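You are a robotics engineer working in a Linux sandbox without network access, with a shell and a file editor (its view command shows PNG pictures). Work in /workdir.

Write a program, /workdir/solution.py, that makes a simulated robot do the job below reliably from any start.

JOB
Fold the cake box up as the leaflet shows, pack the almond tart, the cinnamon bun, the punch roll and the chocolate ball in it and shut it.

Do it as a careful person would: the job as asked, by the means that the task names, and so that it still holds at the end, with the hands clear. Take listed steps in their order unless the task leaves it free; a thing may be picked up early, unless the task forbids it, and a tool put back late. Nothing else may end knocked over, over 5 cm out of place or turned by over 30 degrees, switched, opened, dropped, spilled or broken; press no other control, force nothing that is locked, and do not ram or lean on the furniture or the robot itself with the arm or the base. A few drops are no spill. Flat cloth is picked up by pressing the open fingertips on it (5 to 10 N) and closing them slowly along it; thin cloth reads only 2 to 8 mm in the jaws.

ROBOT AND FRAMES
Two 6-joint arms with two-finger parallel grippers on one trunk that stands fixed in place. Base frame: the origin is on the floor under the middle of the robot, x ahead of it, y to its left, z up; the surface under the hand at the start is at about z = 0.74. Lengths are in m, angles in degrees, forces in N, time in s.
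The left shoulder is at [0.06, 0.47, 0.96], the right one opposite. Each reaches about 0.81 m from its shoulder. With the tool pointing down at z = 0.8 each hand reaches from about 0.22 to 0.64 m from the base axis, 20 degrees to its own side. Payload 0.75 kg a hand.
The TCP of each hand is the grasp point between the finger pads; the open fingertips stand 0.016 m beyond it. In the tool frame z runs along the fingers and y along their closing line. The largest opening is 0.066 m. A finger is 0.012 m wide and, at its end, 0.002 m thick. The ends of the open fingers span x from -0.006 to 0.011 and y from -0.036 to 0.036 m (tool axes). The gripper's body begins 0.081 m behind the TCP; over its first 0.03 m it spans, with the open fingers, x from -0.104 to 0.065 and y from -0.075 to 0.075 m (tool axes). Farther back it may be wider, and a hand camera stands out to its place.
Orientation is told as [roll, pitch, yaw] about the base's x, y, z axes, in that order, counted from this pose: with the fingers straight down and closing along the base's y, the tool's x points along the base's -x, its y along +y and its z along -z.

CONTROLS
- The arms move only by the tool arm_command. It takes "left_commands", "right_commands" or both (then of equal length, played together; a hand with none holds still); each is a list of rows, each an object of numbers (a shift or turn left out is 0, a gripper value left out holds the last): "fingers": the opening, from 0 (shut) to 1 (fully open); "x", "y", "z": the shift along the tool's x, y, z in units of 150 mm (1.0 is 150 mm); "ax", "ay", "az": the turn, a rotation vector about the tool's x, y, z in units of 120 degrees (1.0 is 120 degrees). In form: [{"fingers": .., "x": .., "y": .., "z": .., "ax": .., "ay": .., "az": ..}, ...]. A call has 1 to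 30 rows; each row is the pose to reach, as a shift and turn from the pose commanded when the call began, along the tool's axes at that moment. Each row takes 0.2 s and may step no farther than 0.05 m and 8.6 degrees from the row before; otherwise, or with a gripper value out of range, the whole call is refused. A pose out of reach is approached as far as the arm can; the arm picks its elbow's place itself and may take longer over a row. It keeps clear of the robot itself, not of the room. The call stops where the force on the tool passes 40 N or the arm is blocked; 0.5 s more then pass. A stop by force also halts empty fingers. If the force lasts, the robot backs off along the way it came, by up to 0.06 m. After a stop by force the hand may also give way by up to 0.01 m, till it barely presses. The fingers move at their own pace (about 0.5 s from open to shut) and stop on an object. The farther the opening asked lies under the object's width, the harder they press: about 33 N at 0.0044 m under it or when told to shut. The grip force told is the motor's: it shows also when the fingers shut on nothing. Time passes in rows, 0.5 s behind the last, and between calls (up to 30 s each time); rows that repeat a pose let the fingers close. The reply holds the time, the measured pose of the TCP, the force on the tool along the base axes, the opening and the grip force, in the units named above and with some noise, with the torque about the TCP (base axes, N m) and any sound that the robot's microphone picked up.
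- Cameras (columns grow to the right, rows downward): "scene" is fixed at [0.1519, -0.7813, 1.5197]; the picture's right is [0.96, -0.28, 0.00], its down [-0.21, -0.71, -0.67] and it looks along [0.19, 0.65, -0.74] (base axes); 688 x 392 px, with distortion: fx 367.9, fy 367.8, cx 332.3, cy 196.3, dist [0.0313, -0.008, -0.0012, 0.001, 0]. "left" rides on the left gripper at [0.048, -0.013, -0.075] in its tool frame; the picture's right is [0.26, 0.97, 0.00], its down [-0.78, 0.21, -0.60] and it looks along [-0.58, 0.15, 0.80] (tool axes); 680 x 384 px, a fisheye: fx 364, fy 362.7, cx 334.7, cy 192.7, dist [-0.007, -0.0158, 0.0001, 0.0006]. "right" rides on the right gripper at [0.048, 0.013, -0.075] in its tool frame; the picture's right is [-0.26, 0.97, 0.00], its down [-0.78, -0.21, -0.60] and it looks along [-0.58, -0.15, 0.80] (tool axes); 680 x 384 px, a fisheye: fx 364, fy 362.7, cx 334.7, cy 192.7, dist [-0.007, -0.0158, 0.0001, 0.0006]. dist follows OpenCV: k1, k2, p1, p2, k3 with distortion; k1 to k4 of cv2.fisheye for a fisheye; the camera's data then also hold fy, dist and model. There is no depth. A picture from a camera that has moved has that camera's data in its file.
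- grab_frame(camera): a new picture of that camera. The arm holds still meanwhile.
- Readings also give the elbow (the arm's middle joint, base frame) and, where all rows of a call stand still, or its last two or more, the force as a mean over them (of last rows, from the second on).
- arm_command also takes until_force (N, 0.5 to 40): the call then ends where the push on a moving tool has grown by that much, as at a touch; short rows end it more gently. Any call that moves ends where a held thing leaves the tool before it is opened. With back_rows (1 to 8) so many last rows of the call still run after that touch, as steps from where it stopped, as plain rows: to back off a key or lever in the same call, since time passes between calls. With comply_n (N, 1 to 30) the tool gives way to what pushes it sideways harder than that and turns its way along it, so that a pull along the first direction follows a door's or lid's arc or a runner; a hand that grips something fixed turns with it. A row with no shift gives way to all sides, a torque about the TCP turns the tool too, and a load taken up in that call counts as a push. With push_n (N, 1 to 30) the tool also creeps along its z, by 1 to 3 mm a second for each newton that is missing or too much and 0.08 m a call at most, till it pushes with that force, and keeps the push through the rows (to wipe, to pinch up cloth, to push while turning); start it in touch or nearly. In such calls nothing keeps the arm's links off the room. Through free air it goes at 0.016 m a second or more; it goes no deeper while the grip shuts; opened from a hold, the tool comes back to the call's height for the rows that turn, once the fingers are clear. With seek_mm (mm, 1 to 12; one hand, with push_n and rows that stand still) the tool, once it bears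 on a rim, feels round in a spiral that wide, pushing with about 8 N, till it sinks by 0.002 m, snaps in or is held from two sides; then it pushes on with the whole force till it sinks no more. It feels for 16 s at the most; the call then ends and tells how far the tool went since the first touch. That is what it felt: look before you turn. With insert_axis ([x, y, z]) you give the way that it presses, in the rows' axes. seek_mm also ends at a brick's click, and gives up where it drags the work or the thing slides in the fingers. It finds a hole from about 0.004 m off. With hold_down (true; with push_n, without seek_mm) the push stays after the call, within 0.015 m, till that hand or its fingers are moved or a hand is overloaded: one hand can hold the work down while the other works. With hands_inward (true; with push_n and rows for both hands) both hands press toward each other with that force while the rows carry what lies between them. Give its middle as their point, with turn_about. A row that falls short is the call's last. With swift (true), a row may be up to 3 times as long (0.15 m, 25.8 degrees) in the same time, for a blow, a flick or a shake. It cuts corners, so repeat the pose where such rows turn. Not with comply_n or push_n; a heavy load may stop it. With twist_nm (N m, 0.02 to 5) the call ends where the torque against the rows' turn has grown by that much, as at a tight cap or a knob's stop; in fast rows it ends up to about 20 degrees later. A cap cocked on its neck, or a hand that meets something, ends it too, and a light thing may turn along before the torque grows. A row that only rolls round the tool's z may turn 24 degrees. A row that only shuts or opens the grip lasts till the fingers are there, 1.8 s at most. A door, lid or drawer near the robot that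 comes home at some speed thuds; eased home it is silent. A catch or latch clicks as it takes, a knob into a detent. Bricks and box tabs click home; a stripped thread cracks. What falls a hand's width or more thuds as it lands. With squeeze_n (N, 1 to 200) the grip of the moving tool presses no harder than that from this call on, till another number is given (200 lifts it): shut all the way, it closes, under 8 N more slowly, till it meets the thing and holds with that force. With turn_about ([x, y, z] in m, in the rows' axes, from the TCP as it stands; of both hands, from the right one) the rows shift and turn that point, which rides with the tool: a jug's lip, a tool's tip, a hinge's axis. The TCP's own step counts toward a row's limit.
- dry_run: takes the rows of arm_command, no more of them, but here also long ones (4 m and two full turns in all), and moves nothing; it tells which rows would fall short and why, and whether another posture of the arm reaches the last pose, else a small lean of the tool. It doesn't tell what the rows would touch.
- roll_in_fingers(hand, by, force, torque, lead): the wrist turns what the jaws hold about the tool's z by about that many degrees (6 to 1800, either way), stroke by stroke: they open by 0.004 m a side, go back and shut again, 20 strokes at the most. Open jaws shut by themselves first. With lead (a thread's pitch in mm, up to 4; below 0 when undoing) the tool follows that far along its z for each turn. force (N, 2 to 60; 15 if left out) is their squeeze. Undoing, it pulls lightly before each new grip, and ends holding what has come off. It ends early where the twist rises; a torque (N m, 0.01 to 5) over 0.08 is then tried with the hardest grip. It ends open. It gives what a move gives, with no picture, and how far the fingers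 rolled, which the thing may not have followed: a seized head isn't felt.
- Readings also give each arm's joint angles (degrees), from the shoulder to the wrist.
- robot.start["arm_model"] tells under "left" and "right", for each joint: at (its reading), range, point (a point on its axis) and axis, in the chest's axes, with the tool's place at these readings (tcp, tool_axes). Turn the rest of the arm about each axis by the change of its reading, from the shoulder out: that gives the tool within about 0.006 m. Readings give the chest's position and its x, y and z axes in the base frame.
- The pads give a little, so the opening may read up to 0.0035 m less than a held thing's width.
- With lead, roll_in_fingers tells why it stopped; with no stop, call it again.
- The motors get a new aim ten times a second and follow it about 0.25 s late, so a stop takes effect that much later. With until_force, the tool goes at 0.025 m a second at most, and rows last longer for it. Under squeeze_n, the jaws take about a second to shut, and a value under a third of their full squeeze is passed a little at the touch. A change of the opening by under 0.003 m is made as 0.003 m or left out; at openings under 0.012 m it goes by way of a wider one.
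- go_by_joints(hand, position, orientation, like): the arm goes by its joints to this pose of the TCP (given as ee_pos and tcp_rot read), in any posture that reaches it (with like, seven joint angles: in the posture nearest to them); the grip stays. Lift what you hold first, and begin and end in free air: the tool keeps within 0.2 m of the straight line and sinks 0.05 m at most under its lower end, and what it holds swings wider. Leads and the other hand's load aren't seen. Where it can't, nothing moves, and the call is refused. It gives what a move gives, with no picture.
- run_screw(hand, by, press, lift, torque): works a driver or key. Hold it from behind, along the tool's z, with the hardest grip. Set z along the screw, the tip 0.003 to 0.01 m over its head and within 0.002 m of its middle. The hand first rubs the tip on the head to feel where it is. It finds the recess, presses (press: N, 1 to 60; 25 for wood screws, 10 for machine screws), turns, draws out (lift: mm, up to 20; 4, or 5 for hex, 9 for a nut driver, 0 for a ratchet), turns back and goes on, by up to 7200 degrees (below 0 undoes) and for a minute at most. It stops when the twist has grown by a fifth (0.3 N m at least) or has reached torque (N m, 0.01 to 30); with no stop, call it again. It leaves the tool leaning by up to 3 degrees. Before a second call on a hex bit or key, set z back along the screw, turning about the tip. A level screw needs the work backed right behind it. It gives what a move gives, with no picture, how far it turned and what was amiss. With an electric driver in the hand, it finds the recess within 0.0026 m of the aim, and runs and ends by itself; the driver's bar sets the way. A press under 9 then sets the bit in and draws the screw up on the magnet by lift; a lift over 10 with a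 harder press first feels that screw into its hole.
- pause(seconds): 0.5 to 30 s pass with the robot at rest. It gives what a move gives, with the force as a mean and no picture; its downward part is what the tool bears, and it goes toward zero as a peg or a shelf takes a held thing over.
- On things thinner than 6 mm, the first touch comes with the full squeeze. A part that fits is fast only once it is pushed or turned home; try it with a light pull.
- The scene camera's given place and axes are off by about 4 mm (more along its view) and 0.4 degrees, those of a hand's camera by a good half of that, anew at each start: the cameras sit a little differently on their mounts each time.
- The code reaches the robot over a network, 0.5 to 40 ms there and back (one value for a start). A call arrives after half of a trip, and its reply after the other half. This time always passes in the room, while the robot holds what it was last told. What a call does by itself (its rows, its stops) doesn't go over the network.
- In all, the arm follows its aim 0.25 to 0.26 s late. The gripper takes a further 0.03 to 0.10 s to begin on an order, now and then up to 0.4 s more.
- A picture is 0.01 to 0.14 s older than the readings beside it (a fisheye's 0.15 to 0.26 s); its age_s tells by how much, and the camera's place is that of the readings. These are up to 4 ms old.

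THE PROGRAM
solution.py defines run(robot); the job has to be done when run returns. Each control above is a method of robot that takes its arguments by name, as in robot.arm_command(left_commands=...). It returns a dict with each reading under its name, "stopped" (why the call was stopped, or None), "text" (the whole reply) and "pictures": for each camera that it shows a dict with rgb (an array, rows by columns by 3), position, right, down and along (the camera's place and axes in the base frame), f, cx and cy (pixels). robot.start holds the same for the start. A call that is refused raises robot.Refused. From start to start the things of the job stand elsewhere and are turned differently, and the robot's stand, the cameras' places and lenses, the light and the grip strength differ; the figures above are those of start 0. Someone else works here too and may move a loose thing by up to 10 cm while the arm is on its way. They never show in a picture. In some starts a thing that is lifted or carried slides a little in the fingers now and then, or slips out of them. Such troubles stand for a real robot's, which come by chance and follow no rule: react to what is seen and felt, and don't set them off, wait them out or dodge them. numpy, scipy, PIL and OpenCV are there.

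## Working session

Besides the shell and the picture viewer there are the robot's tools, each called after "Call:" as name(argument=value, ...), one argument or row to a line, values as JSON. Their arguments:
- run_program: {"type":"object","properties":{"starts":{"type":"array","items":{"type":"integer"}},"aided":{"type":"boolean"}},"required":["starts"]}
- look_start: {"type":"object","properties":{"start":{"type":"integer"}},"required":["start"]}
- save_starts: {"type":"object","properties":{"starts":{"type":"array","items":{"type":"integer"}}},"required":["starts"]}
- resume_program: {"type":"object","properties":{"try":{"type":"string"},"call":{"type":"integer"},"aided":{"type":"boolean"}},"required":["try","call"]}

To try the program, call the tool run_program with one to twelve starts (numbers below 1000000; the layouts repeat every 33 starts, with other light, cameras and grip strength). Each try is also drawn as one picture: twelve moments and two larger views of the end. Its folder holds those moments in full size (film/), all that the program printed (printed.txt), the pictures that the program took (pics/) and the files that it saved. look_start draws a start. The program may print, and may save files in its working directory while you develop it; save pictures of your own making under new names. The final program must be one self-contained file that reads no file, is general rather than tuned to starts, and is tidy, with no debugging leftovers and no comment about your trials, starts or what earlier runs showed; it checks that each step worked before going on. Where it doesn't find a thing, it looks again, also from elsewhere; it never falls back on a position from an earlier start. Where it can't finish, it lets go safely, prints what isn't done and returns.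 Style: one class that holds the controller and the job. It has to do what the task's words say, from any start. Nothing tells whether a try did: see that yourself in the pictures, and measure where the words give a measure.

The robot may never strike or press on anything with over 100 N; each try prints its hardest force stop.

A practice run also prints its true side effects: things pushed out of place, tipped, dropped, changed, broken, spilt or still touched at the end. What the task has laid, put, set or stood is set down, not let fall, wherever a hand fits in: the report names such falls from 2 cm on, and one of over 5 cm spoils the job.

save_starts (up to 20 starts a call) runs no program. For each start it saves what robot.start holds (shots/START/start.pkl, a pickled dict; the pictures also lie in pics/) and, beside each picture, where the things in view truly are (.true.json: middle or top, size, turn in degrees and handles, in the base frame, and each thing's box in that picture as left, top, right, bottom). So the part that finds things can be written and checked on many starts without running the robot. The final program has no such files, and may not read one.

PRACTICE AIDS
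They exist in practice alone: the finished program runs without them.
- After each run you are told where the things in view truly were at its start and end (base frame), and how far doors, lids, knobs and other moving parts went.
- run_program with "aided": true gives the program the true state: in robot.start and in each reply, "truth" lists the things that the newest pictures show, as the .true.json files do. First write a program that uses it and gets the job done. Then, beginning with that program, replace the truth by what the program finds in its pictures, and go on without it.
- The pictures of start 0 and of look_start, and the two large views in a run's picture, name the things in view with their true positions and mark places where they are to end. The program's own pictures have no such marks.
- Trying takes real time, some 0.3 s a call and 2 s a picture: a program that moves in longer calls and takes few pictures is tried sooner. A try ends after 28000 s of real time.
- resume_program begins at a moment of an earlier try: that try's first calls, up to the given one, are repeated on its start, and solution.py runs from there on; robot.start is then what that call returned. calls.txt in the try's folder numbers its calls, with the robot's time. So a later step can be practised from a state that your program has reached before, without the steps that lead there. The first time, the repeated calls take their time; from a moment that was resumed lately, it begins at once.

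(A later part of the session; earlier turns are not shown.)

```bash
cd /workdir && sed -n 1,420p job.py
```

```text
from core import *

# For each flap that is lifted off the table: the creases it turns by, its width, and where along it to work.
FLAPS = {'side+': (['side+'], 52.1, 0), 'side-': (['side-'], 52.1, 0), 'inner': (['top', 'inner'], 53.0, 0),
         'wing+': (['wing+'], 44.0, -15), 'wing-': (['wing-'], 44.0, 15), 'flap': (['flap'], 45.4, 0)}
DEPTH = 15.0  # of a pinch over a panel's edge
# For each pastry: length, width, height, its place in the box and the squeeze (N) that holds it without a dent.
PASTRIES = {'almond tart': (59, 44, 24, (33, -33), 2), 'cinnamon bun': (54, 53, 26, (-29, 29), 2),
            'punch roll': (68, 25, 25, (37, 37), 1), 'chocolate ball': (39, 38, 32, (-38, -38), 2.5)}
LOCKED = dict.fromkeys(('front', 'top', 'inner', 'ear+', 'ear-', 'side+', 'side-'), 89.5)
# How the back wall, the lid and its flap may stand while the box is being shut.
LID_DOWN = [(88, 92, 88), (87, 84, 92), (87, 64, 57), (87, 62, 38)]
LID_UP = [(70, 50, 45), (55, 55, 45), (45, 40, 45), (35, 15, 45), (20, 0, 45)]
# How the work is laid out on a table that stands square to the robot, and on one that stands at an angle:
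# the stations (x, y, yaw) where the arms reach each part of the box, the line (normal, distance) beyond which
# the pastries wait, and how far the right hand slants aside so that its wrist is never stretched straight.
SQUARE = {'sides': (388, -200, 180), 'ears': (360, -200, 180), 'front': (340, -135, 180), 'heels': (390, -130, 180),
          'lid': (390, -130, 180), 'far wing': (408, -55, 160), 'back': (340, -135, 180), 'packing': (360, 10, 180),
          'waiting': ((0, 1), 175), 'slant': 0}
OBLIQUE = {'sides': (385, -117, 135), 'ears': (340, -172, 135), 'front': (363, -49, 137), 'heels': (404, -8, 145),
           'lid': (484, -28, 137), 'far wing': (462, 0, 142), 'back': (400, 11, 153), 'packing': (400, 11, 153),
           'waiting': ((0.707, 0.707), 475), 'slant': 22}
# Views of the blank that calibrate a hand: where along it to look, the tool's yaw and tilt, and its height.
CALIBRATION = {'right': ((60, 0, (0, 10), 200), (-60, -50, (15, 0), 130), (-60, 50, (-15, -10), 110),
                         (40, 100, (0, -20), 150), (120, -95, (0, 0), 120), (0, 0, (10, 25), 120)),
               'left': ((-100, -60, (0, 0), 200), (-140, 0, (-20, 0), 130), (-150, -130, (-10, -15), 120),
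                        (-150, 50, (-25, 10), 140), (-160, -90, (0, 15), 110), (-130, -20, (-35, -10), 120))}


def family(name):
    """A panel and all that hang on it."""
    return [name] + [m for n in NAMES if PANELS[n][0] == name for m in family(n)]


def front_states(*states):
    """The creases' angles for each pair of the front wall's angle and the inner wall's fold."""
    return [{'front': front, 'top': fold / 2, 'inner': fold / 2} for front, fold in states]


def easiest(choices):
    """The rest of the first (stretch, ...) that leaves the arm room to spare, or else of the one that leaves most."""
    needed, *rest = min(choices, key=lambda choice: max(choice[0], 590))
    if needed == np.inf:
        raise Trouble('a place is out of reach')
    return rest


def arc(start, end, step):
    return np.linspace(start, end, int(abs(end - start) / step) + 2)[1:]


class Job(Core):
    # ---- the box's frame

    def at(self, point):
        R, t = panel_frames(self.x)['floor']
        return t - EZ + R @ np.array(point, float)

    def along(self, direction):
        return turn(EZ, self.x[BOX + 2]) @ np.array(direction, float)

    def angle(self, *creases):
        return sum(self.x[CREASE[name]] for name in creases)

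    def grip(self, hand):
        return self.reading[hand + '_gripper_force']

    # ---- looking at the box

    def locate(self, shot, shift=5.0, yaw=2.0, guesses=({},), doubt=4.0):
        """Finds the box in a picture, starting from each guess of some creases' angles."""
        find_edges = self.box_edges(shot)
        self.loosen(shift, yaw)
        x, P, fits = self.x, self.P, []
        for guess in guesses:
            self.x, self.P = x.copy(), P.copy()
            for name, angle in guess.items():
                self.expect(name, angle, doubt)
            prior = self.P.copy()
            free = [BOX, BOX + 1, BOX + 2] + [CREASE[name] for name in guess]
            if len(guesses) > 1:
                self.fit(shot, find_edges, 5, free)
            fits.append((self.merit, self.x, prior))
        self.scores = [float(f[0]) for f in fits]  # DEV
        _, best, self.P = max(fits, key=lambda fit: fit[0])
        self.x = np.r_[x[:BOX], best[BOX:SHOT], x[SHOT:]]
        share = self.fit(shot, find_edges)
        self.seen(shot, share, guesses[0])  # DEV
        if share < 0.7:
            self.x, self.P = x, P
        return share >= 0.7

    def overlook(self, hand, target, R, height):
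        """Takes the hand to where its camera has a place in view, leaning it as far as is needed to reach there."""
        shoulder = SHOULDER[hand]
        for lean in range(0, 50, 3):
            axes = turn(unit(np.cross(target - shoulder, EZ)), lean) @ R
            p = np.r_[target[:2], TABLE] + axes @ [0.3, 0, -1] * height / -axes[2, 2]
            p[0] = max(p[0], 240)
            if stretch(hand, p, axes) < 580:
                with suppress(Stopped):
                    if abs(self.joints_for(hand, p, axes)[5]) < 170:
                        self.hover(hand, p, axes, height)
                        return True
                break
        return False

    def vantages(self, hand, target, R, height=170):
        """Takes the hand to one place after another from which its camera sees the target."""
        for higher, spin in ((0, 0), (0, 90), (0, -90), (50, 40), (50, -40), (0, 180), (30, 135), (30, -135)):
            if self.overlook(hand, target, turn(EZ, spin) @ R, height + higher):
                yield

    def seek(self, shot, reach, spin, guesses=({},), doubt=4.0):
        """Finds the box in a picture even if it lies far from where it is thought to be."""
        x = self.x.copy()
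        spots = [self.spot_box(shot, reach, x[BOX + 2] + np.arange(-spin, spin + 1, 3), guess) for guess in guesses]
        self.x[BOX:BOX + 3], share = max(spots, key=lambda spot: spot[1])
        self.log('seek', share, self.x[BOX:BOX + 3])  # DEV
        if share > 0.15 and self.locate(shot, 10, 3, guesses, doubt):
            return True
        self.x = x
        return False

    def inspect(self, target, R, shift=5.0, yaw=2.0, guesses=({},), doubt=4.0, hand='right', height=170):
        """Finds the box in a picture of a place on it, or failing that from elsewhere; returns the picture."""
        for k, _ in enumerate(self.vantages(hand, target, R, height)):
            shot = self.photo(hand)
            if self.locate(shot, shift * (1 + k), yaw * (1 + k), guesses, doubt) or k and self.seek(shot, 130, 42, guesses, doubt):
                return shot
        raise Trouble('the box is not found')

    def find_blank(self):
        """Finds the flat blank with the scene camera, or failing that with the right hand's."""
        self.x[BOX:BOX + 3] = 420, -80, 180
        for attempt, camera in enumerate(('scene', 'scene', 'right', 'right', 'right')):
            if attempt == 1:
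                self.park('left')
                self.park('right')
            if camera == 'right':
                self.overlook(camera, np.array([400, 200 * attempt - 800, TABLE]), DOWN, 300)
            if self.seek(self.photo(camera), 360, 180):
                return
        raise Trouble('the blank is not found')

    def calibrate(self, hand):
        """Learns where a hand and its camera truly are from pictures of its fingers and the blank."""
        shots = []
        for spot, yaw, tilt, height in CALIBRATION[hand] * 2:
            if len(shots) < 5 and self.overlook(hand, self.at([0, spot, 0]), turn([*tilt, 0]) @ turn(EZ, yaw) @ DOWN, height):
                shot = self.photo(hand)
                if len(shots) < 2:
                    self.fit_fingers(shot)
                if self.locate(shot, 0, 0) or self.seek(shot, 130, 42):
                    shots.append(shot)
        if len(shots) < 4:
            raise Trouble(f'the {hand} camera does not see the blank')

    # ---- simple moves

    def leaned(self, hand, p, R):
        """The pose, with the tool leaning toward the shoulder as far as is needed to reach it."""
        shoulder = SHOULDER[hand]
        for lean in range(0, 50, 3):
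            axes = turn(unit(np.cross(p - shoulder, EZ)), lean) @ R
            if stretch(hand, p, axes) < 588:
                return p, axes
        raise Trouble('a place is out of reach')

    def hover(self, hand, p, R, height=110.0, opening=66):
        """Rises clear of the box and goes over a place."""
        p0, R0 = self.tool(hand, self.goal[hand])
        if p0[2] < TABLE + 105 or self.gap[hand] != opening:
            above = self.leaned(hand, np.r_[p0[:2], max(p0[2], TABLE + 110)], R0)
            self.move(hand, [(*above, None), (*above, opening)], speed=40)
        q = self.joints_for(hand, *self.leaned(hand, np.r_[p[:2], TABLE + height], R))
        if abs(q - self.goal[hand]).max() > 0.5:
            self.jump(hand, q)

    def park(self, hand):
        """Takes a hand out of the other one's way."""
        q = solve(hand, np.array([300, -400 * SIDE[hand], TABLE + 310]), DOWN)
        p0, R0 = self.tool(hand, self.goal[hand])
        if p0[2] < TABLE + 150:
            self.move(hand, [(*self.leaned(hand, np.r_[p0[:2], TABLE + 160], R0), None)])
        if abs(q - self.goal[hand]).max() > 0.5:
            self.jump(hand, q)

    @staticmethod
    def upright(hand, p, across):
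        """Axes of a tool that points down and closes along a direction, with the wrist turned least."""
        across = across * (1 if np.cross(p - SHOULDER[hand], across)[2] > 0 else -1)
        return np.c_[np.cross(across, -EZ), across, -EZ]

    def stands_at(self, station):
        off = self.layout[station] - self.x[BOX:BOX + 3]
        return np.linalg.norm(off[:2]) < 10 and abs(wrap(off[2])) < 4

    def drag(self, place):
        """Slides the flat blank to (x, y) with the right hand's open fingertips pressed on its floor."""
        hand = 'right'
        self.survey()
        for _ in range(5):
            way = np.r_[place - self.x[BOX:BOX + 2], 0]
            if np.linalg.norm(way) < 14:
                return
            R = self.upright(hand, self.at([0, 0, 30]), self.along(EY))
            p = self.at([0, 0, 3.4]) - R @ TIP
            self.hover(hand, p, R)
            with suppress(Stopped):
                self.move(hand, [(p + 22 * EZ, R, 66), (p + 5 * EZ, R, 66)])
                self.move(hand, [(p, R, 66)], speed=3, press=16, wait=1)
                start = self.tool(hand)[0]
                self.move(hand, [(p + way + 4 * unit(way), R, 66)], speed=10, press=16, wait=1)
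                self.x[BOX:BOX + 2] += (self.tool(hand)[0] - start)[:2]
                self.note('dragged')  # DEV
            p, R = self.tool(hand)
            self.move(hand, [(p + 6 * EZ, R, 66)], speed=4)
            self.survey(shift=8, yaw=3)
        raise Trouble('the blank does not slide to its place')

    # ---- folding flaps that lie flat

    def crease(self, name):
        """The point on the table under a flap's crease where it is worked, and the way out over the flap."""
        creases, _, offset = FLAPS[name]
        parent, _, axis, _ = PANELS[creases[0]]
        R, t = panel_frames(self.x)[parent]
        point = np.mean([PANELS[c][1] for c in creases], 0) + offset * np.array(axis)
        return np.r_[(t + R @ [*point, 0])[:2], TABLE], unit(np.cross(EZ, R @ [*axis, 0]))

    def straddle(self, hand, origin, out, outer=False, slant=0.0):
        """Poses with the fingers closing along `out`: the inner (or outer) fingertip at (u, z), rolled inward."""
        R0 = self.upright(hand, origin + 600 * turn(out, slant) @ EZ, out)
        side = np.sign(R0[:, 1] @ out) * (1 if outer else -1)

        def pose(u, z, roll, span, opening=None, aside=slant):
            rolled = turn(np.cross(out, EZ), roll) @ turn(out, aside) @ R0
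            tip = origin + u * out + z * EZ
            return tip - rolled @ (TIP + [0, side * span / 2, 0]), rolled, span if opening is None else opening
        return pose

    def stance(self, name):
        """Poses with one fingertip `inset` behind a flap's crease and the other beyond the flap."""
        # A slanted hand works off the middle and rolls less far, so that it still clears the ears and the sides.
        (origin, out), slant = self.crease(name), 0.6 * self.layout['slant'] * (name == 'inner')
        pose = self.straddle('right', origin + 1.5 * slant * np.cross(EZ, out), out, slant=slant)
        return lambda inset, z, roll, *jaws: pose(-inset, z + 3.4, min(roll, 45 - slant / 4), *jaws)

    def softness(self, hand):
        """How far a newton lifts the tool."""
        q = self.goal[hand]
        return chain(hand, q + servo_error(hand, q, 1)[0] - servo_error(hand, q)[0])[0][2] - chain(hand, q)[0][2]

    def bear_down(self, hand, pose, force):
        """Comes down onto a pose and presses there until the arm reads this force."""
        self.move(hand, [pose], speed=3, press=0.8 * force, wait=1)
        for _ in range(3):
            missing = force - self.reading[hand + '_contact_force'][2]
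            if abs(missing) < 2.5:
                break
            self.move(hand, [pose], press=min(self.press[hand] + 1.2 * missing, 55), steady=True, wait=1)

    def push(self, hand, pose, force, tolerance=1.5):
        """Goes to a pose against a springy load of about this force, pressing more or less until it is there."""
        self.move(hand, [pose], speed=6, spin=4, jaws=4, press=force, wait=1)
        for _ in range(3):
            high = self.tool(hand)[0][2] - pose[0][2]
            if abs(high) < tolerance or self.press[hand] > force + 12:
                return
            self.move(hand, [pose], press=self.press[hand] + np.clip(high / self.softness(hand), -5, 5), steady=True, wait=1)

    def set_tips(self, pose, inset, span, force, drop):
        """Sets the inner fingertip on the card and the outer one `drop` lower; returns the roll for that."""
        asked = 0.7 * drop
        roll = -np.degrees(asked / span)
        self.move('right', [pose(inset, 25, roll, span), pose(inset, 4, roll, span)])
        self.trim('right')
        self.bear_down('right', pose(inset, 0, roll, span), force)
        for _ in range(3):
            tilt = self.tool('right')[1][2, 1] * np.sign(pose(inset, 0, -10, span)[1][2, 1])
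            missing = drop - tilt * self.opening('right')
            if missing < 0.25 or asked > drop + 0.6:
                break
            asked += missing + 0.1
            roll = -np.degrees(asked / span)
            self.pressed(pose(inset, 0, roll, span), force, wait=1)
        return roll

    def pressed(self, pose, force=None, **options):
        """Moves the right hand on while it presses, easing or adding to the press toward a force."""
        missing = 0 if force is None else np.clip(force - self.reading['right_contact_force'][2], -14, 3)
        self.move('right', [pose], press=self.press['right'] + missing, steady=True, **options)

    def take_off(self, hand, opening):
        """Eases the press, opens the fingers about the lower one and draws them away along their length."""
        for _ in range(3):
            p, R = self.tool(hand)
            eased = [(p, R, None)] if self.press[hand] > 5 else []
            p = p + 3 * EZ + R[:, 1] * np.clip(R[2, 1] / 0.4, -1, 1) * max(opening - self.opening(hand), 0) / 2
            with suppress(Stopped):
                away = self.leaned(hand, p + 25 * EZ - 50 * R[:, 2], R)
                return self.move(hand, [*eased, (p, R, opening), (p, R, opening), (*away, opening)], squeeze_n=200)
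        raise Trouble('a hand is stuck')

    def straighten(self, hand):
        """Opens the fingers and turns the hand upright, both about the lower fingertip, and then lifts it."""
        for _ in range(3):
            p, R = self.tool(hand)
            low = -np.clip(R[2, 1] / 0.15, -1, 1)
            tip = p + R @ (TIP + [0, low * self.opening(hand) / 2, 0]) + 4 * EZ
            upright = turn(0.8 * np.degrees(np.cross(R[:, 2], -EZ))) @ R
            poses = [(tip + rise * EZ - axes @ (TIP + [0, low * 33, 0]), axes, 66)
                     for rise, axes in ((0, R), (0, R), (3, upright), (60, upright))]
            with suppress(Stopped):
                return self.move(hand, poses[:3] + [(*self.leaned(hand, *poses[3][:2]), 66)])
        raise Trouble('a hand is stuck')

    def follow_tips(self, name):
        """Takes the crease to lie just beyond the inner fingertip, which drags the blank a little."""
        p, R = self.tool('right')
        crease, out = self.crease(name)
        tip = min((p + R @ (TIP + [0, s * self.opening('right') / 2, 0]) - crease) @ out for s in (1, -1))
        self.x[BOX:BOX + 2] += np.clip(tip + 6, -8, 8) * out[:2]

    def roll_up(self, pose, inset, squeeze):
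        """Rolls the hand about its inner fingertip and back, so that the outer one lifts the edge that it bears on.

        The hand draws inward as it rolls, which makes the table's friction help to hold the card.
        """
        shut = self.opening('right') - 12
        for roll in (14, 26, 36, 45):
            self.pressed(pose(inset + roll / 6, 0, roll, self.opening('right') - 1, shut), 23, spin=4, squeeze_n=squeeze)
            self.note('rolled', name=self.doing)  # DEV
        self.pressed(pose(inset + 7, 0, 44, self.opening('right') + 5), 12)
        self.pressed(pose(inset + 6, 0, 40, 66), jaws=7, squeeze_n=200)
        self.pressed(pose(inset + 5, 0, 12, 66), 10)

    def prise(self, name, attempt):
        """Lifts a flat flap: its edge is squeezed toward a fingertip behind the crease, and the hand rolls."""
        width, inset = FLAPS[name][1], 7.5
        self.hover('right', *self.stance(name)(inset, 0, 0, 55)[:2], 70)
        self.locate(self.photo('right'), 1, 0.3)
        pose = self.stance(name)
        roll = self.set_tips(pose, inset, width + inset + 4, 26, (1.6, 2.0, 1.2)[attempt % 3])
        self.note('down', name=name)  # DEV
        span, squeeze = width + inset - 1.5, width + inset - 3.5
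        for _ in range(3):
            self.pressed(pose(inset, 0, roll, span, squeeze), wait=1)
            self.note('squeeze', name=name)  # DEV
            if self.grip('right') > 6:
                break
            squeeze -= 3.1
        self.roll_up(pose, inset, 8)

    def lever(self, name):
        """Folds a flap whose edge stands off the table: closes on it as far as it gives way, then rolls."""
        creases, width, _ = FLAPS[name]
        pose, inset, angle = self.stance(name), 5 + 4 * len(creases), self.angle(*creases)
        self.hover('right', *pose(inset, 0, 0, 55)[:2])
        span = width * np.cos(np.radians(angle)) + inset
        self.set_tips(pose, inset, min(66, span + 6), 24, 0)
        self.note('down', name=name)  # DEV
        span += 1
        while span > 0.66 * width + inset and self.grip('right') < 5:
            span -= 3.2
            self.pressed(pose(inset, 0, 0, span + 0.5, span), wait=1)
            self.note('closed', name=name)  # DEV
        if self.grip('right') >= 5:
            return self.roll_up(pose, inset, 5.5)
        self.pressed(pose(inset, 0, 0, inset + 3), jaws=3.5, wait=1)
        self.note('slid', name=name)  # DEV
        # The lid's flap is folded no farther than it has to be, since its spring holds the lid shut.
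        for roll, force in ((14, 22), (27, 20), (3, 19)) if name == 'flap' else ((22, 22), (45, 19), (3, 19)):
            self.pressed(pose(inset, 0, roll, inset + 3 - roll / 15), force)
            self.note('rolled', name=name)  # DEV
        self.pressed(pose(inset, 0, 0, 45), jaws=10)

    def lift_flap(self, name):
        creases, width, _ = FLAPS[name]
        self.doing = name  # DEV
        angles, failed = [self.angle(*creases)], 0
        for attempt in range(10):
            guesses = [{crease: angle / len(creases) for crease in creases} for angle in angles]
            self.inspect(*self.stance(name)(7, 0, 0, 55)[:2], guesses=guesses, doubt=6 / len(creases))
            angle, angles = self.angle(*creases), range(0, 73, 12)
            if angle > min(52, 62 - 2 * attempt):
                return
            with suppress(Stopped):
                if angle < 9:
                    failed += 1
                    self.prise(name, failed - 1)
                else:
                    self.lever(name)
            self.follow_tips(name)
            self.straighten('right')
        raise Trouble(f'the {name} does not come up')

    # ---- folding flaps that stand

    def held(self, hand, name, spot, toward, end, offset=0.0, signs=(1, -1)):
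        """How far an arm has to stretch to pinch a panel at a spot, with its fingers along `toward`, and its poses.

        Their share runs from 0, the box as it is, to 1, with the entries of the state that `end` gives as (from, to).
        """
        x, z = self.x.copy(), np.r_[toward, 0.0]

        def grasp(sign):
            def pose(share, back=0.0, opening=0.0, lift=0.0, lag=0.0, gap=0.0):
                for i, (first, last) in end.items():
                    x[i] = first + share * (last - first)
                R, t = panel_frames(x)[name]
                # With lag the hand turns back about the outer fingertip, and a gap leaves the edge room.
                axes = R @ turn([*PANELS[name][2], 0], -lag) @ np.c_[np.cross(sign * EZ, z), sign * EZ, z]
                tip = t + R @ (np.r_[spot, -1 if lag else offset] - back * z) + lift * EZ
                return tip - axes @ (TIP - [0, sign * gap / 2, 0]), axes, opening + gap
            return pose

        def twist(pose):
            joints = [self.joints_for(hand, *pose(share)[:2]) for share in np.linspace(0, 1, 8)]
```

```bash
cd /workdir && sed -n 420,800p job.py
```

```text
            joints = [self.joints_for(hand, *pose(share)[:2]) for share in np.linspace(0, 1, 8)]
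            return np.inf if any(q is None for q in joints) else abs(np.unwrap([q[5] for q in joints], period=360)).max()
        best = min(map(grasp, signs), key=twist)
        return max(stretch(hand, *best(share)[:2]) for share in (0, 0.5, 1)) if twist(best) < 172 else np.inf, best

    def pinch(self, hand, pose, gap):
        self.hover(hand, *pose(0, 60)[:2])
        self.move(hand, [pose(0, 40, gap), pose(0, 0, gap)])
        self.trim(hand, 1.5, 2)
        self.move(hand, [pose(0)], wait=2, squeeze_n=200)
        self.note('pinched', hand)  # DEV
        if not 0.35 < self.opening(hand) < 9:
            raise Stopped('the fingers have not got the card')

    def flatten(self, pose, deepest, force):
        """Turns the hand back while its outer fingertip presses a pinched panel on to `deepest`, and pinches it again."""
        # The jaws keep a light hold until the panel lies too flat to slip away under the fingertip.
        tight = *pose(151, lag=21, gap=6.5)[:2], 0
        slack = [pose(151, lag=30, gap=12), pose(151, lag=42, gap=17), pose(154, lag=58, gap=30)]
        self.move('right', [tight], spin=5, press=force + 3, wait=1, squeeze_n=5)
        self.note('loose')  # DEV
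        self.move('right', slack, speed=6, spin=5, press=force, jaws=4)
        self.note('lagged')  # DEV
        self.push('right', pose(deepest, lag=deepest - np.interp(deepest, (160, 170), (97, 90)), gap=34), 12)
        self.note(f'flat {self.press["right"]:.0f}')  # DEV
        self.move('right', [*slack[::-1], tight], speed=6, spin=5, press=force, jaws=4, wait=1)
        self.move('right', [pose(132)], press=3, wait=1, squeeze_n=200)
        self.note('again')  # DEV

    def bend(self, name, spot, toward, angles, gap, deeper=None, tilt=0.0):
        """Pinches a standing panel, turns it far past upright and lets it go, at these three angles.

        A tilt presses the box's far edge on the table, which keeps the box from turning along.
        Returns whether the fingers had the panel.
        """
        start, most, rest = angles
        turned, start = easiest((*self.held('right', name, spot, toward, {CREASE[name]: (first, most)}), first)
                                for first in start + np.arange(0, 19, 6))
        corner, tilted, press, done = self.at([*PANELS[name][1], 0]), turn(self.along(EX), tilt), 0 if tilt else 3, False

        def pose(angle, **options):
            p, R, opening = turned((angle - start) / (most - start), **options)
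            return corner + tilted @ (p - corner) + 0.5 * abs(tilt) * EZ, tilted @ R, opening
        with suppress(Stopped):
            self.pinch('right', turned, gap)
            self.move('right', [pose(angle) for angle in [start, *arc(start, most, 6.2)]], spin=7, press=press)
            self.note('bent')  # DEV
            if deeper:
                self.flatten(pose, *deeper)
            self.move('right', [*map(pose, arc(most - 3, rest, 6.2)), turned((rest - start) / (most - start))], spin=7, press=press)
            done = True
        self.take_off('right', 24)
        return done

    def fold_wall(self, name):
        """Folds a side or a wing up from flat, and so far over that it springs back to about upright."""
        deepest, force, rest, least = (173, 8, 100, 87.5) if name.startswith('wing') else (163, 12, 87, 81)
        _, point, axis, _ = PANELS[name]
        out = np.array([-axis[1], axis[0]])
        spot = point + FLAPS[name][2] * np.array(axis) + (FLAPS[name][1] - DEPTH) * out
        self.lift_flap(name)
        for attempt in range(6):
            self.bend(name, spot, -out, (max(self.angle(name), 77), 135, rest), 44, (min(deepest + 2 * attempt, 174), force))
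            guesses = [{name: angle, **dict.fromkeys(family(name)[1:], ears)} for angle, ears in ((86, -25), (81, -8), (70, 0))]
            self.inspect(*self.stance(name)(45, 0, 0, 0)[:2], guesses=guesses, doubt=8)
            if self.angle(name) > least - attempt / 2:
                return
        raise Trouble(f'the {name} does not stay up')

    def fold_ear(self, name):
        """Turns an ear of a standing side inward."""
        sx, sy = np.sign(PANELS[name][1])
        angles, bent = (-35, -10, max(self.angle(name), 20)), False
        for _ in range(5):
            p = self.at([75 * sx, 90 * sy, 0])
            R = self.upright('right', p + 100 * EZ, self.along([0.8 * sy, 0.6 * sx, 0]))
            self.inspect(p, R, 8, 4, [{name: angle} for angle in angles], 10)
            if bent and self.angle(name) > 66:
                return
            start = max(self.angle(name), -15)
            bent = self.bend(name, (119.5 * sx, 120 * sy), (-sx, 0), (start, 162, 86), 50, tilt=3 * sy)
            angles = (80, 60, 35) if bent else (80, 55, 25, -10, -35)
        raise Trouble(f'the {name} does not stay in')

    def carrying(self, name, station, lean):
        """The stretch, the poses and the hand for taking the box to a station by a wall, leaning along that wall."""
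        origin, place = self.x[BOX:BOX + 3], np.array(self.layout[station], float)
        place[2] = origin[2] + wrap(place[2] - origin[2])
        end, (down, aside, _) = {BOX + i: (origin[i], place[i]) for i in range(3)}, turn(EZ, -lean) @ EX
        if name == 'front':
            return *self.held('left', name, (30, -124), (aside, down), end, offset=2.3), 'left'
        s, stands = np.sign(PANELS[name][1][0]), np.clip(self.angle(name), 82, 89)
        return *self.held('right', name, (119 * s, 40), (-s * down, aside), {**end, CREASE[name]: (stands, stands)}), 'right'

    def carry(self, station):
        """Takes the box to a station by a standing wall that is in easy reach."""
        walls = ('front', 'side+') if self.angle('wing-') > 60 else ('side-', 'side+') if self.angle('side-') > 75 else ('side+',)
        for _ in range(4):
            if self.stands_at(station):
                return
            pose, hand = easiest(self.carrying(name, station, lean) for lean in (0, 10, 20, 30) for name in walls)
            if hand == 'left':
                self.park('right')
            with suppress(Stopped):
                self.pinch(hand, pose, 30)
                self.move(hand, [pose(share, lift=3) for share in np.linspace(0, 1, 4)] + [pose(1)], speed=15, spin=4, wait=1)
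                self.x[BOX:BOX + 3] = self.layout[station]
                self.note('carried', hand)  # DEV
            self.take_off(hand, 24)
            self.park('left')
            self.survey()
        raise Trouble('the box does not come to its place')

    def survey(self, middle=70, **options):
        p = self.at([0, middle, 0])
        self.inspect(p, self.upright('right', p + 100 * EZ, self.along(EY)), **options)

    # ---- the front wall

    def hold_floor(self, hand, lean, offset=22):
        """Presses the box's floor with one hand, which leans to its own side to leave room for the other."""
        s = SIDE[hand]
        R = turn(self.along(EX), -s * lean) @ np.c_[self.along(-s * EY), self.along(-s * EX), -EZ]
        p = self.at([0, offset * s, 5]) - R @ TIP
        self.hover(hand, p, R, 130)
        self.move(hand, [(p + 20 * EZ, R, 66), (p + 5 * EZ, R, 66)])
        self.bear_down(hand, (p, R, 66), 20)

    def raise_front(self):
        """Lifts the front wall by the inner wall, which leaves both of them standing off the table."""
        guesses = ({},)
        for _ in range(5):
            p = self.at([0, -110, 0])
            self.inspect(p, self.upright('left', p + 100 * EZ, self.along(EY)), guesses=guesses, doubt=5, hand='left')
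            front, fold = self.angle('front'), self.angle('top', 'inner')
            if front > 22:
                return
            end = {CREASE['front']: (front, 80), CREASE['top']: (fold / 2, 6), CREASE['inner']: (fold / 2, 6)}
            pose, = easiest([self.held('left', 'inner', (20, -176), (0, 1), end)])
            with suppress(Stopped):
                self.pinch('left', pose, 36)
                self.move('left', [pose(share) for share in arc(0, 1, 0.1)], wait=1)
                self.note('raised', 'left')  # DEV
                self.move('left', [pose(share) for share in arc(1, 0.5, 0.1)])
            self.take_off('left', 30)
            guesses = front_states((36, 42), (20, 42), (2, 50))
        raise Trouble('the front wall does not come up')

    def roll_front(self):
        """One left fingertip rolls the inner wall over the ears and down, while the other backs the front wall."""
        origin, out, x = self.at([30, -87.1, 0]), self.along(-EY), self.x.copy()
        straddle = self.straddle('left', origin, out)

        def pose(front, fold, depth, back=0.0, shut=False):
            x[[CREASE['front'], CREASE['top'], CREASE['inner']]] = front, fold / 2, fold / 2
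            R, t = panel_frames(x)['inner']
            tip = t + R @ [0, -143.9 - depth, -1 - back] - origin
            lean = min(48, 180 - front - fold / 2)
            slope, wall = np.radians([lean, front])
            span = ((tip[2] - 1) * np.cos(wall) - tip @ out * np.sin(wall) + 2.5) / np.sin(wall + slope)
            span = max(span, 36) if front < 70 else span
            # Toward the end the hand leans aside, to leave room for the other.
            return straddle(tip @ out, tip[2], -lean, span, 0 if shut else span, -np.interp(fold, (125, 178), (0, 20)))
        start = self.angle('front'), self.angle('top', 'inner'), 21
        self.hover('left', *pose(*start, 25)[:2], 130)
        self.move('left', [pose(*start, 25)])
        for front, fold, depth in (start, (60, 60, 22), (80, 66, 23), (88, 76, 24), (89, 100, 26), (89, 125, 28), (89, 150, 28),
                                   (89, 165, 23), (90, 178, 17)):
            self.push('left', pose(max(front, start[0]), max(fold, start[1]), depth), 3 if 70 < fold < 160 else 0)
            self.note(f'sleeve {fold:.0f} press {self.press["left"]:.0f}', 'left')  # DEV
        # Tabs that catch on the floor are drawn up over it.
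        for depth, force in ((16, 0), (14, -8), (12, -14)):
            self.move('left', [pose(90, 180, depth, shut=True)], wait=2, press=force, squeeze_n=18)
            self.note('shut', 'left')  # DEV
            if 3 < self.opening('left') < 7:
                return self.move('left', [pose(90, 180, depth + 1, shut=True)], wait=1, press=7, squeeze_n=6)
        raise Stopped('the inner wall is not down')

    def lock_front(self, clicks):
        """Presses on the wall's top with the back of a right finger, until the count of clicks is reached."""
        pose = self.straddle('right', self.at([-45, -84, 0]), self.along(-EY))
        self.take_off('right', 66)
        self.hover('right', *pose(-60, 0, 66, 0)[:2], opening=0)
        self.move('right', [pose(15, 85, 66, 0), pose(15, 67, 66, 0)], speed=15)
        self.trim('right', 1.5, 1)
        with suppress(Stopped):
            for force in (14, 21, 27, 32):
                if self.clicks < clicks:
                    self.bear_down('right', pose(15, 58, 66, 0), force)
                    self.note(f'ridge {self.grip("left")}')  # DEV
        self.move('right', [pose(15, 62, 66, 0), pose(10, 80, 66, 0), pose(-80, 115, 66, 0)])

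    def fold_front(self):
        """Stands the front wall up and locks the inner wall, while the right hand holds the box down."""
        stance = (22, 48) if self.layout['slant'] else (35, 22)
        for _ in range(5):
            clicks = self.clicks + 2
            with suppress(Stopped):
                self.hold_floor('right', *stance)
                self.raise_front()
                self.roll_front()
                if self.clicks < clicks:
                    self.lock_front(clicks)
            if self.clicks < clicks and not self.press['right']:
                self.hold_floor('right', *stance)
            self.take_off('left', 66 if self.clicks < clicks else 30)
            self.note('off', 'left')  # DEV
            self.park('left')
            self.take_off('right', 66)
            states = front_states((89.5, 179), (72, 140), (52, 95), (36, 60), (36, 42))
            self.survey(-85, guesses=[{**LOCKED, **state} for state in states], doubt=5)
            if self.angle('front') > 82 and self.angle('top', 'inner') > 165:
                for name, angle in LOCKED.items():
                    self.expect(name, angle, 0.5)
                return
        raise Trouble('the front wall does not lock')

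    def sweep_heel(self, name):
        """One right fingertip sweeps a heel round, until the fingers press it against its side; it springs back square."""
        s = np.sign(PANELS[name][1][0])

        def pose(u, v, span, z=37):
            return self.straddle('right', self.at([83.5 * s, 81 + v, 0]), self.along(s * EX), slant=-15 * s)(u, z, 0, span)
        way = [pose(-12, 27, 37), pose(-25, 15, 37), pose(-29, 0, 36), pose(-27, -14, 30), pose(-18, -25, 20)]
        self.hover('right', *pose(38, 29, 14)[:2], opening=14)
        self.move('right', [pose(38, 29, 14, 60), pose(38, 29, 14)])
        self.move('right', [pose(10, 29, 37), *way], speed=7, jaws=5, wait=1, squeeze_n=12)
        self.note('swept')  # DEV
        self.move('right', [pose(-1, -28, 0)], speed=3, jaws=5, wait=3)
        self.note('crimped')  # DEV
        if 3 < self.opening('right') < 9:
            self.expect(name, 92, 2)
        self.move('right', way[:1:-1] + [pose(-29, 8, 36), pose(-29, 10, 36, 75)], speed=8, jaws=8, squeeze_n=200)
        self.note('freed')  # DEV

    def fold_heels(self):
        """Turns both heels in, while the left hand holds the box down."""
        heels = ['heel+', 'heel-']
        for _ in range(4):
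            with suppress(Stopped):
                self.hold_floor('left', 35)
                for name in heels:
                    self.sweep_heel(name)
            self.take_off('right', 40)
            self.take_off('left', 66)
            self.park('left')
            self.survey()
            heels = [name for name in heels if self.angle(name) < 80]
            if not heels:
                return
        raise Trouble('the heels do not stay in')

    # ---- the lid

    def raise_lid(self):
        """Lifts the lid by a wing until the back wall is upright, and lets it sink back to where it stays.

        Where the arm does not reach that far, the lid trails behind the wall.
        """
        for _ in range(4):
            with suppress(Stopped):
                self.hold_floor('left', 28)
                self.note('held', 'left')  # DEV
                ends = [{CREASE['back']: (self.angle('back'), 92), CREASE['lid']: (self.angle('lid'), -trail)} for trail in range(0, 41, 5)]
                pose, = easiest(self.held('right', 'wing-', (-109, 232), unit([1, -1]), end, signs=(-1,)) for end in ends)
                self.pinch('right', pose, 30)
                self.move('right', [pose(share) for share in arc(0, 1, 0.07)], wait=1)
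                self.note('raised')  # DEV
                self.move('right', [pose(share) for share in arc(1, 0.5, 0.07)], wait=1)
                self.note('lowered')  # DEV
            self.take_off('right', 30)
            self.take_off('left', 66)
            self.park('left')
            self.survey(guesses=[{'back': back, 'lid': lid} for back, lid in ((20, -1), (32, -1), (20, -12), (10, -1), (0, 0))])
            if self.angle('back') > 10:
                return
        raise Trouble('the back wall does not come up')

    def lid_point(self, wall, lid, flap, name, y):
        """Where (Y, Z) in the box's frame the outer face of the lid or its flap lies at these angles."""
        x = np.zeros(SIZE)
        x[[CREASE['back'], CREASE['lid'], CREASE['flap']]] = wall, lid, flap
        R, t = panel_frames(x)[name]
        return (t + R @ [0, y, -1])[1:] - [0, TABLE]

    def behind_lid(self, wall, lid, reach=21, lean=0, span=66):
        """The right hand's pose with one fingertip behind the lid, `reach` from its end, and the other before it."""
        straddle = self.straddle('right', self.at([0, 0, 0]), self.along(EY), outer=True, slant=-self.layout['slant'])
        if wall + lid >= 90:
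            return straddle(*self.lid_point(wall, lid, 0, 'lid', 307 - reach), -lean, span)
        lean = np.clip(0.7 * (70 - wall - lid), 0, 35)
        return straddle(*(self.lid_point(wall, lid, 0, 'lid', 307) - (reach + lean / 4) * turn(EZ, lean)[1::-1, 0]), -lean, span)

    def lower_lid(self):
        """One right fingertip gets under the lid's end, pushes the lid over and hands it to the left."""
        wall, lid = self.angle('back'), self.angle('lid')
        p, R, _ = self.behind_lid(wall, lid)
        p = p + 12 * unit(self.along(EY) - R[:, 2] * (R[:, 2] @ self.along(EY)))
        p[2] = max(p[2], TABLE + 42)
        self.hover('right', p - 90 * R[:, 2], R, p[2] - TABLE + 90)
        self.move('right', [(p, R, 66)])
        self.note('forked')  # DEV
        self.move('right', [self.behind_lid(angle, lid) for angle in arc(wall, 90, 6)], speed=15, wait=1)
        self.note('upright')  # DEV
        # The other finger passes over the flap's edge before the hand slides back along the lid.
        self.move('right', [self.behind_lid(90, angle, 20, angle) for angle in arc(max(lid, 0), 45, 5)], speed=12, wait=1)
        self.note('over')  # DEV
        self.move('right', [self.behind_lid(90, 45 + 21 * share, 20 + 64 * share, 45, 66 - 50 * share ** 2)
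                            for share in arc(0, 1, 0.1)], speed=10, jaws=8, wait=1)
        self.note('66')  # DEV
        self.expect('back', 90, 2)
        self.take_lid(66)
        p, R = self.tool('right')
        self.move('right', [(p + 15 * EZ, R, None)])

    def on_lid(self, lid, reach, lean, span):
        """The left hand's pose with one fingertip on the lid, `reach` from its end, and the other toward the flap."""
        straddle = self.straddle('left', self.at([0, 0, 0]), self.along(EY), outer=True)
        return straddle(*self.lid_point(87, lid, 0, 'lid', 307 - reach), lean, span)

    def take_lid(self, lid):
        """The left hand comes down on the lid's end, with one fingertip on each side of the flap's crease."""
        p, R, span = self.on_lid(lid - 6, 20, 12, 46)
        self.hover('left', p - 30 * self.along(EY), R, p[2] - TABLE + 40, span)
        self.move('left', [self.on_lid(angle, 20, 12, span) for angle in (lid - 6, *arc(lid - 6, 72, 6))], speed=12, wait=1)
        self.note('taken', 'left')  # DEV

    def front_box(self):
        """One left fingertip stands before the box, so that it cannot slide away from the right hand."""
        pose = self.straddle('left', self.at([0, 0, 0]), self.along(-EY))
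        self.hover('left', *pose(160, 0, -55, 16)[:2], opening=16)
        self.move('left', [pose(120, 38, -55, 16), pose(91, 38, -55, 16)], speed=15)
        self.note('fronted', 'left')  # DEV

    def back_box(self):
        """One right fingertip pushes the back wall upright, and the other keeps the lid from rising."""
        pose = self.straddle('right', self.at([0, 0, 0]), self.along(EY), outer=True, slant=-self.layout['slant'])
        behind = 105 + 52 * np.cos(np.radians(self.angle('back')))
        if self.in_box(self.tool('right')[0])[1] > 150:
            self.hover('right', *pose(behind + 60, 0, -65, 64)[:2], 130)
        self.move('right', [pose(behind + 10, 70, -65, 64), pose(behind, 37, -65, 64)])
        self.move('right', [pose(89, 37, -65, 64), pose(89, 37, -41, 64)], speed=6, spin=4, wait=1)
        self.trim('right', 1.5, 2)
        self.note('backed')  # DEV

    def tuck_flap(self, most):
        """The left fingers fold the flap under the lid by this much and put it in behind the front."""
        def pose(lid, fold, reach, touch):
            across = self.lid_point(87, lid, 0, 'lid', 307 - reach) - self.lid_point(87, lid, fold, 'flap', 307 + touch)
            return self.on_lid(lid, reach, np.degrees(np.arctan2(across[1], across[0])), np.linalg.norm(across))
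        for share in arc(0, 1, 0.26):
            self.move('left', [pose(72, 53 + share * (most - 53), 20 + 24 * share, 32 - 5 * share)], speed=4, spin=4, jaws=3.1, wait=1)
            self.note('tucking', 'left')  # DEV
            if self.grip('left') > 10:
                raise Stopped('the flap does not fold')
        self.trim('left')
        self.note('tucked', 'left')  # DEV
        self.move('left', [pose(80, most - 2, 44, 26)], speed=3, wait=1)
        self.note('entered', 'left')  # DEV
        self.move('left', [self.on_lid(81, 36, 12, 66), self.on_lid(85, 34, 8, 66)], speed=4, spin=4, jaws=7, wait=1)
        self.note('freed', 'left')  # DEV

    def press_lid(self):
        """One left fingertip presses the lid home; returns whether it has got there."""
        self.hover('left', *self.on_lid(80, 31, 5, 66)[:2], 150)
        self.move('left', [self.on_lid(78, 31, 5, 66)])
        for lid, force in ((88, 2), (91, 4), (91, 9)):
            pose = self.on_lid(lid, 31, 5, 66)
            self.move('left', [pose], speed=5, spin=4, press=force, wait=1)
            self.note(f'home {lid} {self.tool("left")[0][2] - pose[0][2]:.1f}', 'left')  # DEV
            if lid > 90 and self.tool('left')[0][2] < pose[0][2] + 2:
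                return True
        return False

    def leave_lid(self, hand):
        """Draws a hand away along its fingers, slowly since the lid may follow, and lifts it."""
        p, R = self.tool(hand)
        if p[2] < TABLE + 215:
            p = p - 70 * R[:, 2]
            with suppress(Stopped):
                self.move(hand, [(*self.leaned(hand, p, R), 66)], speed=10)
```

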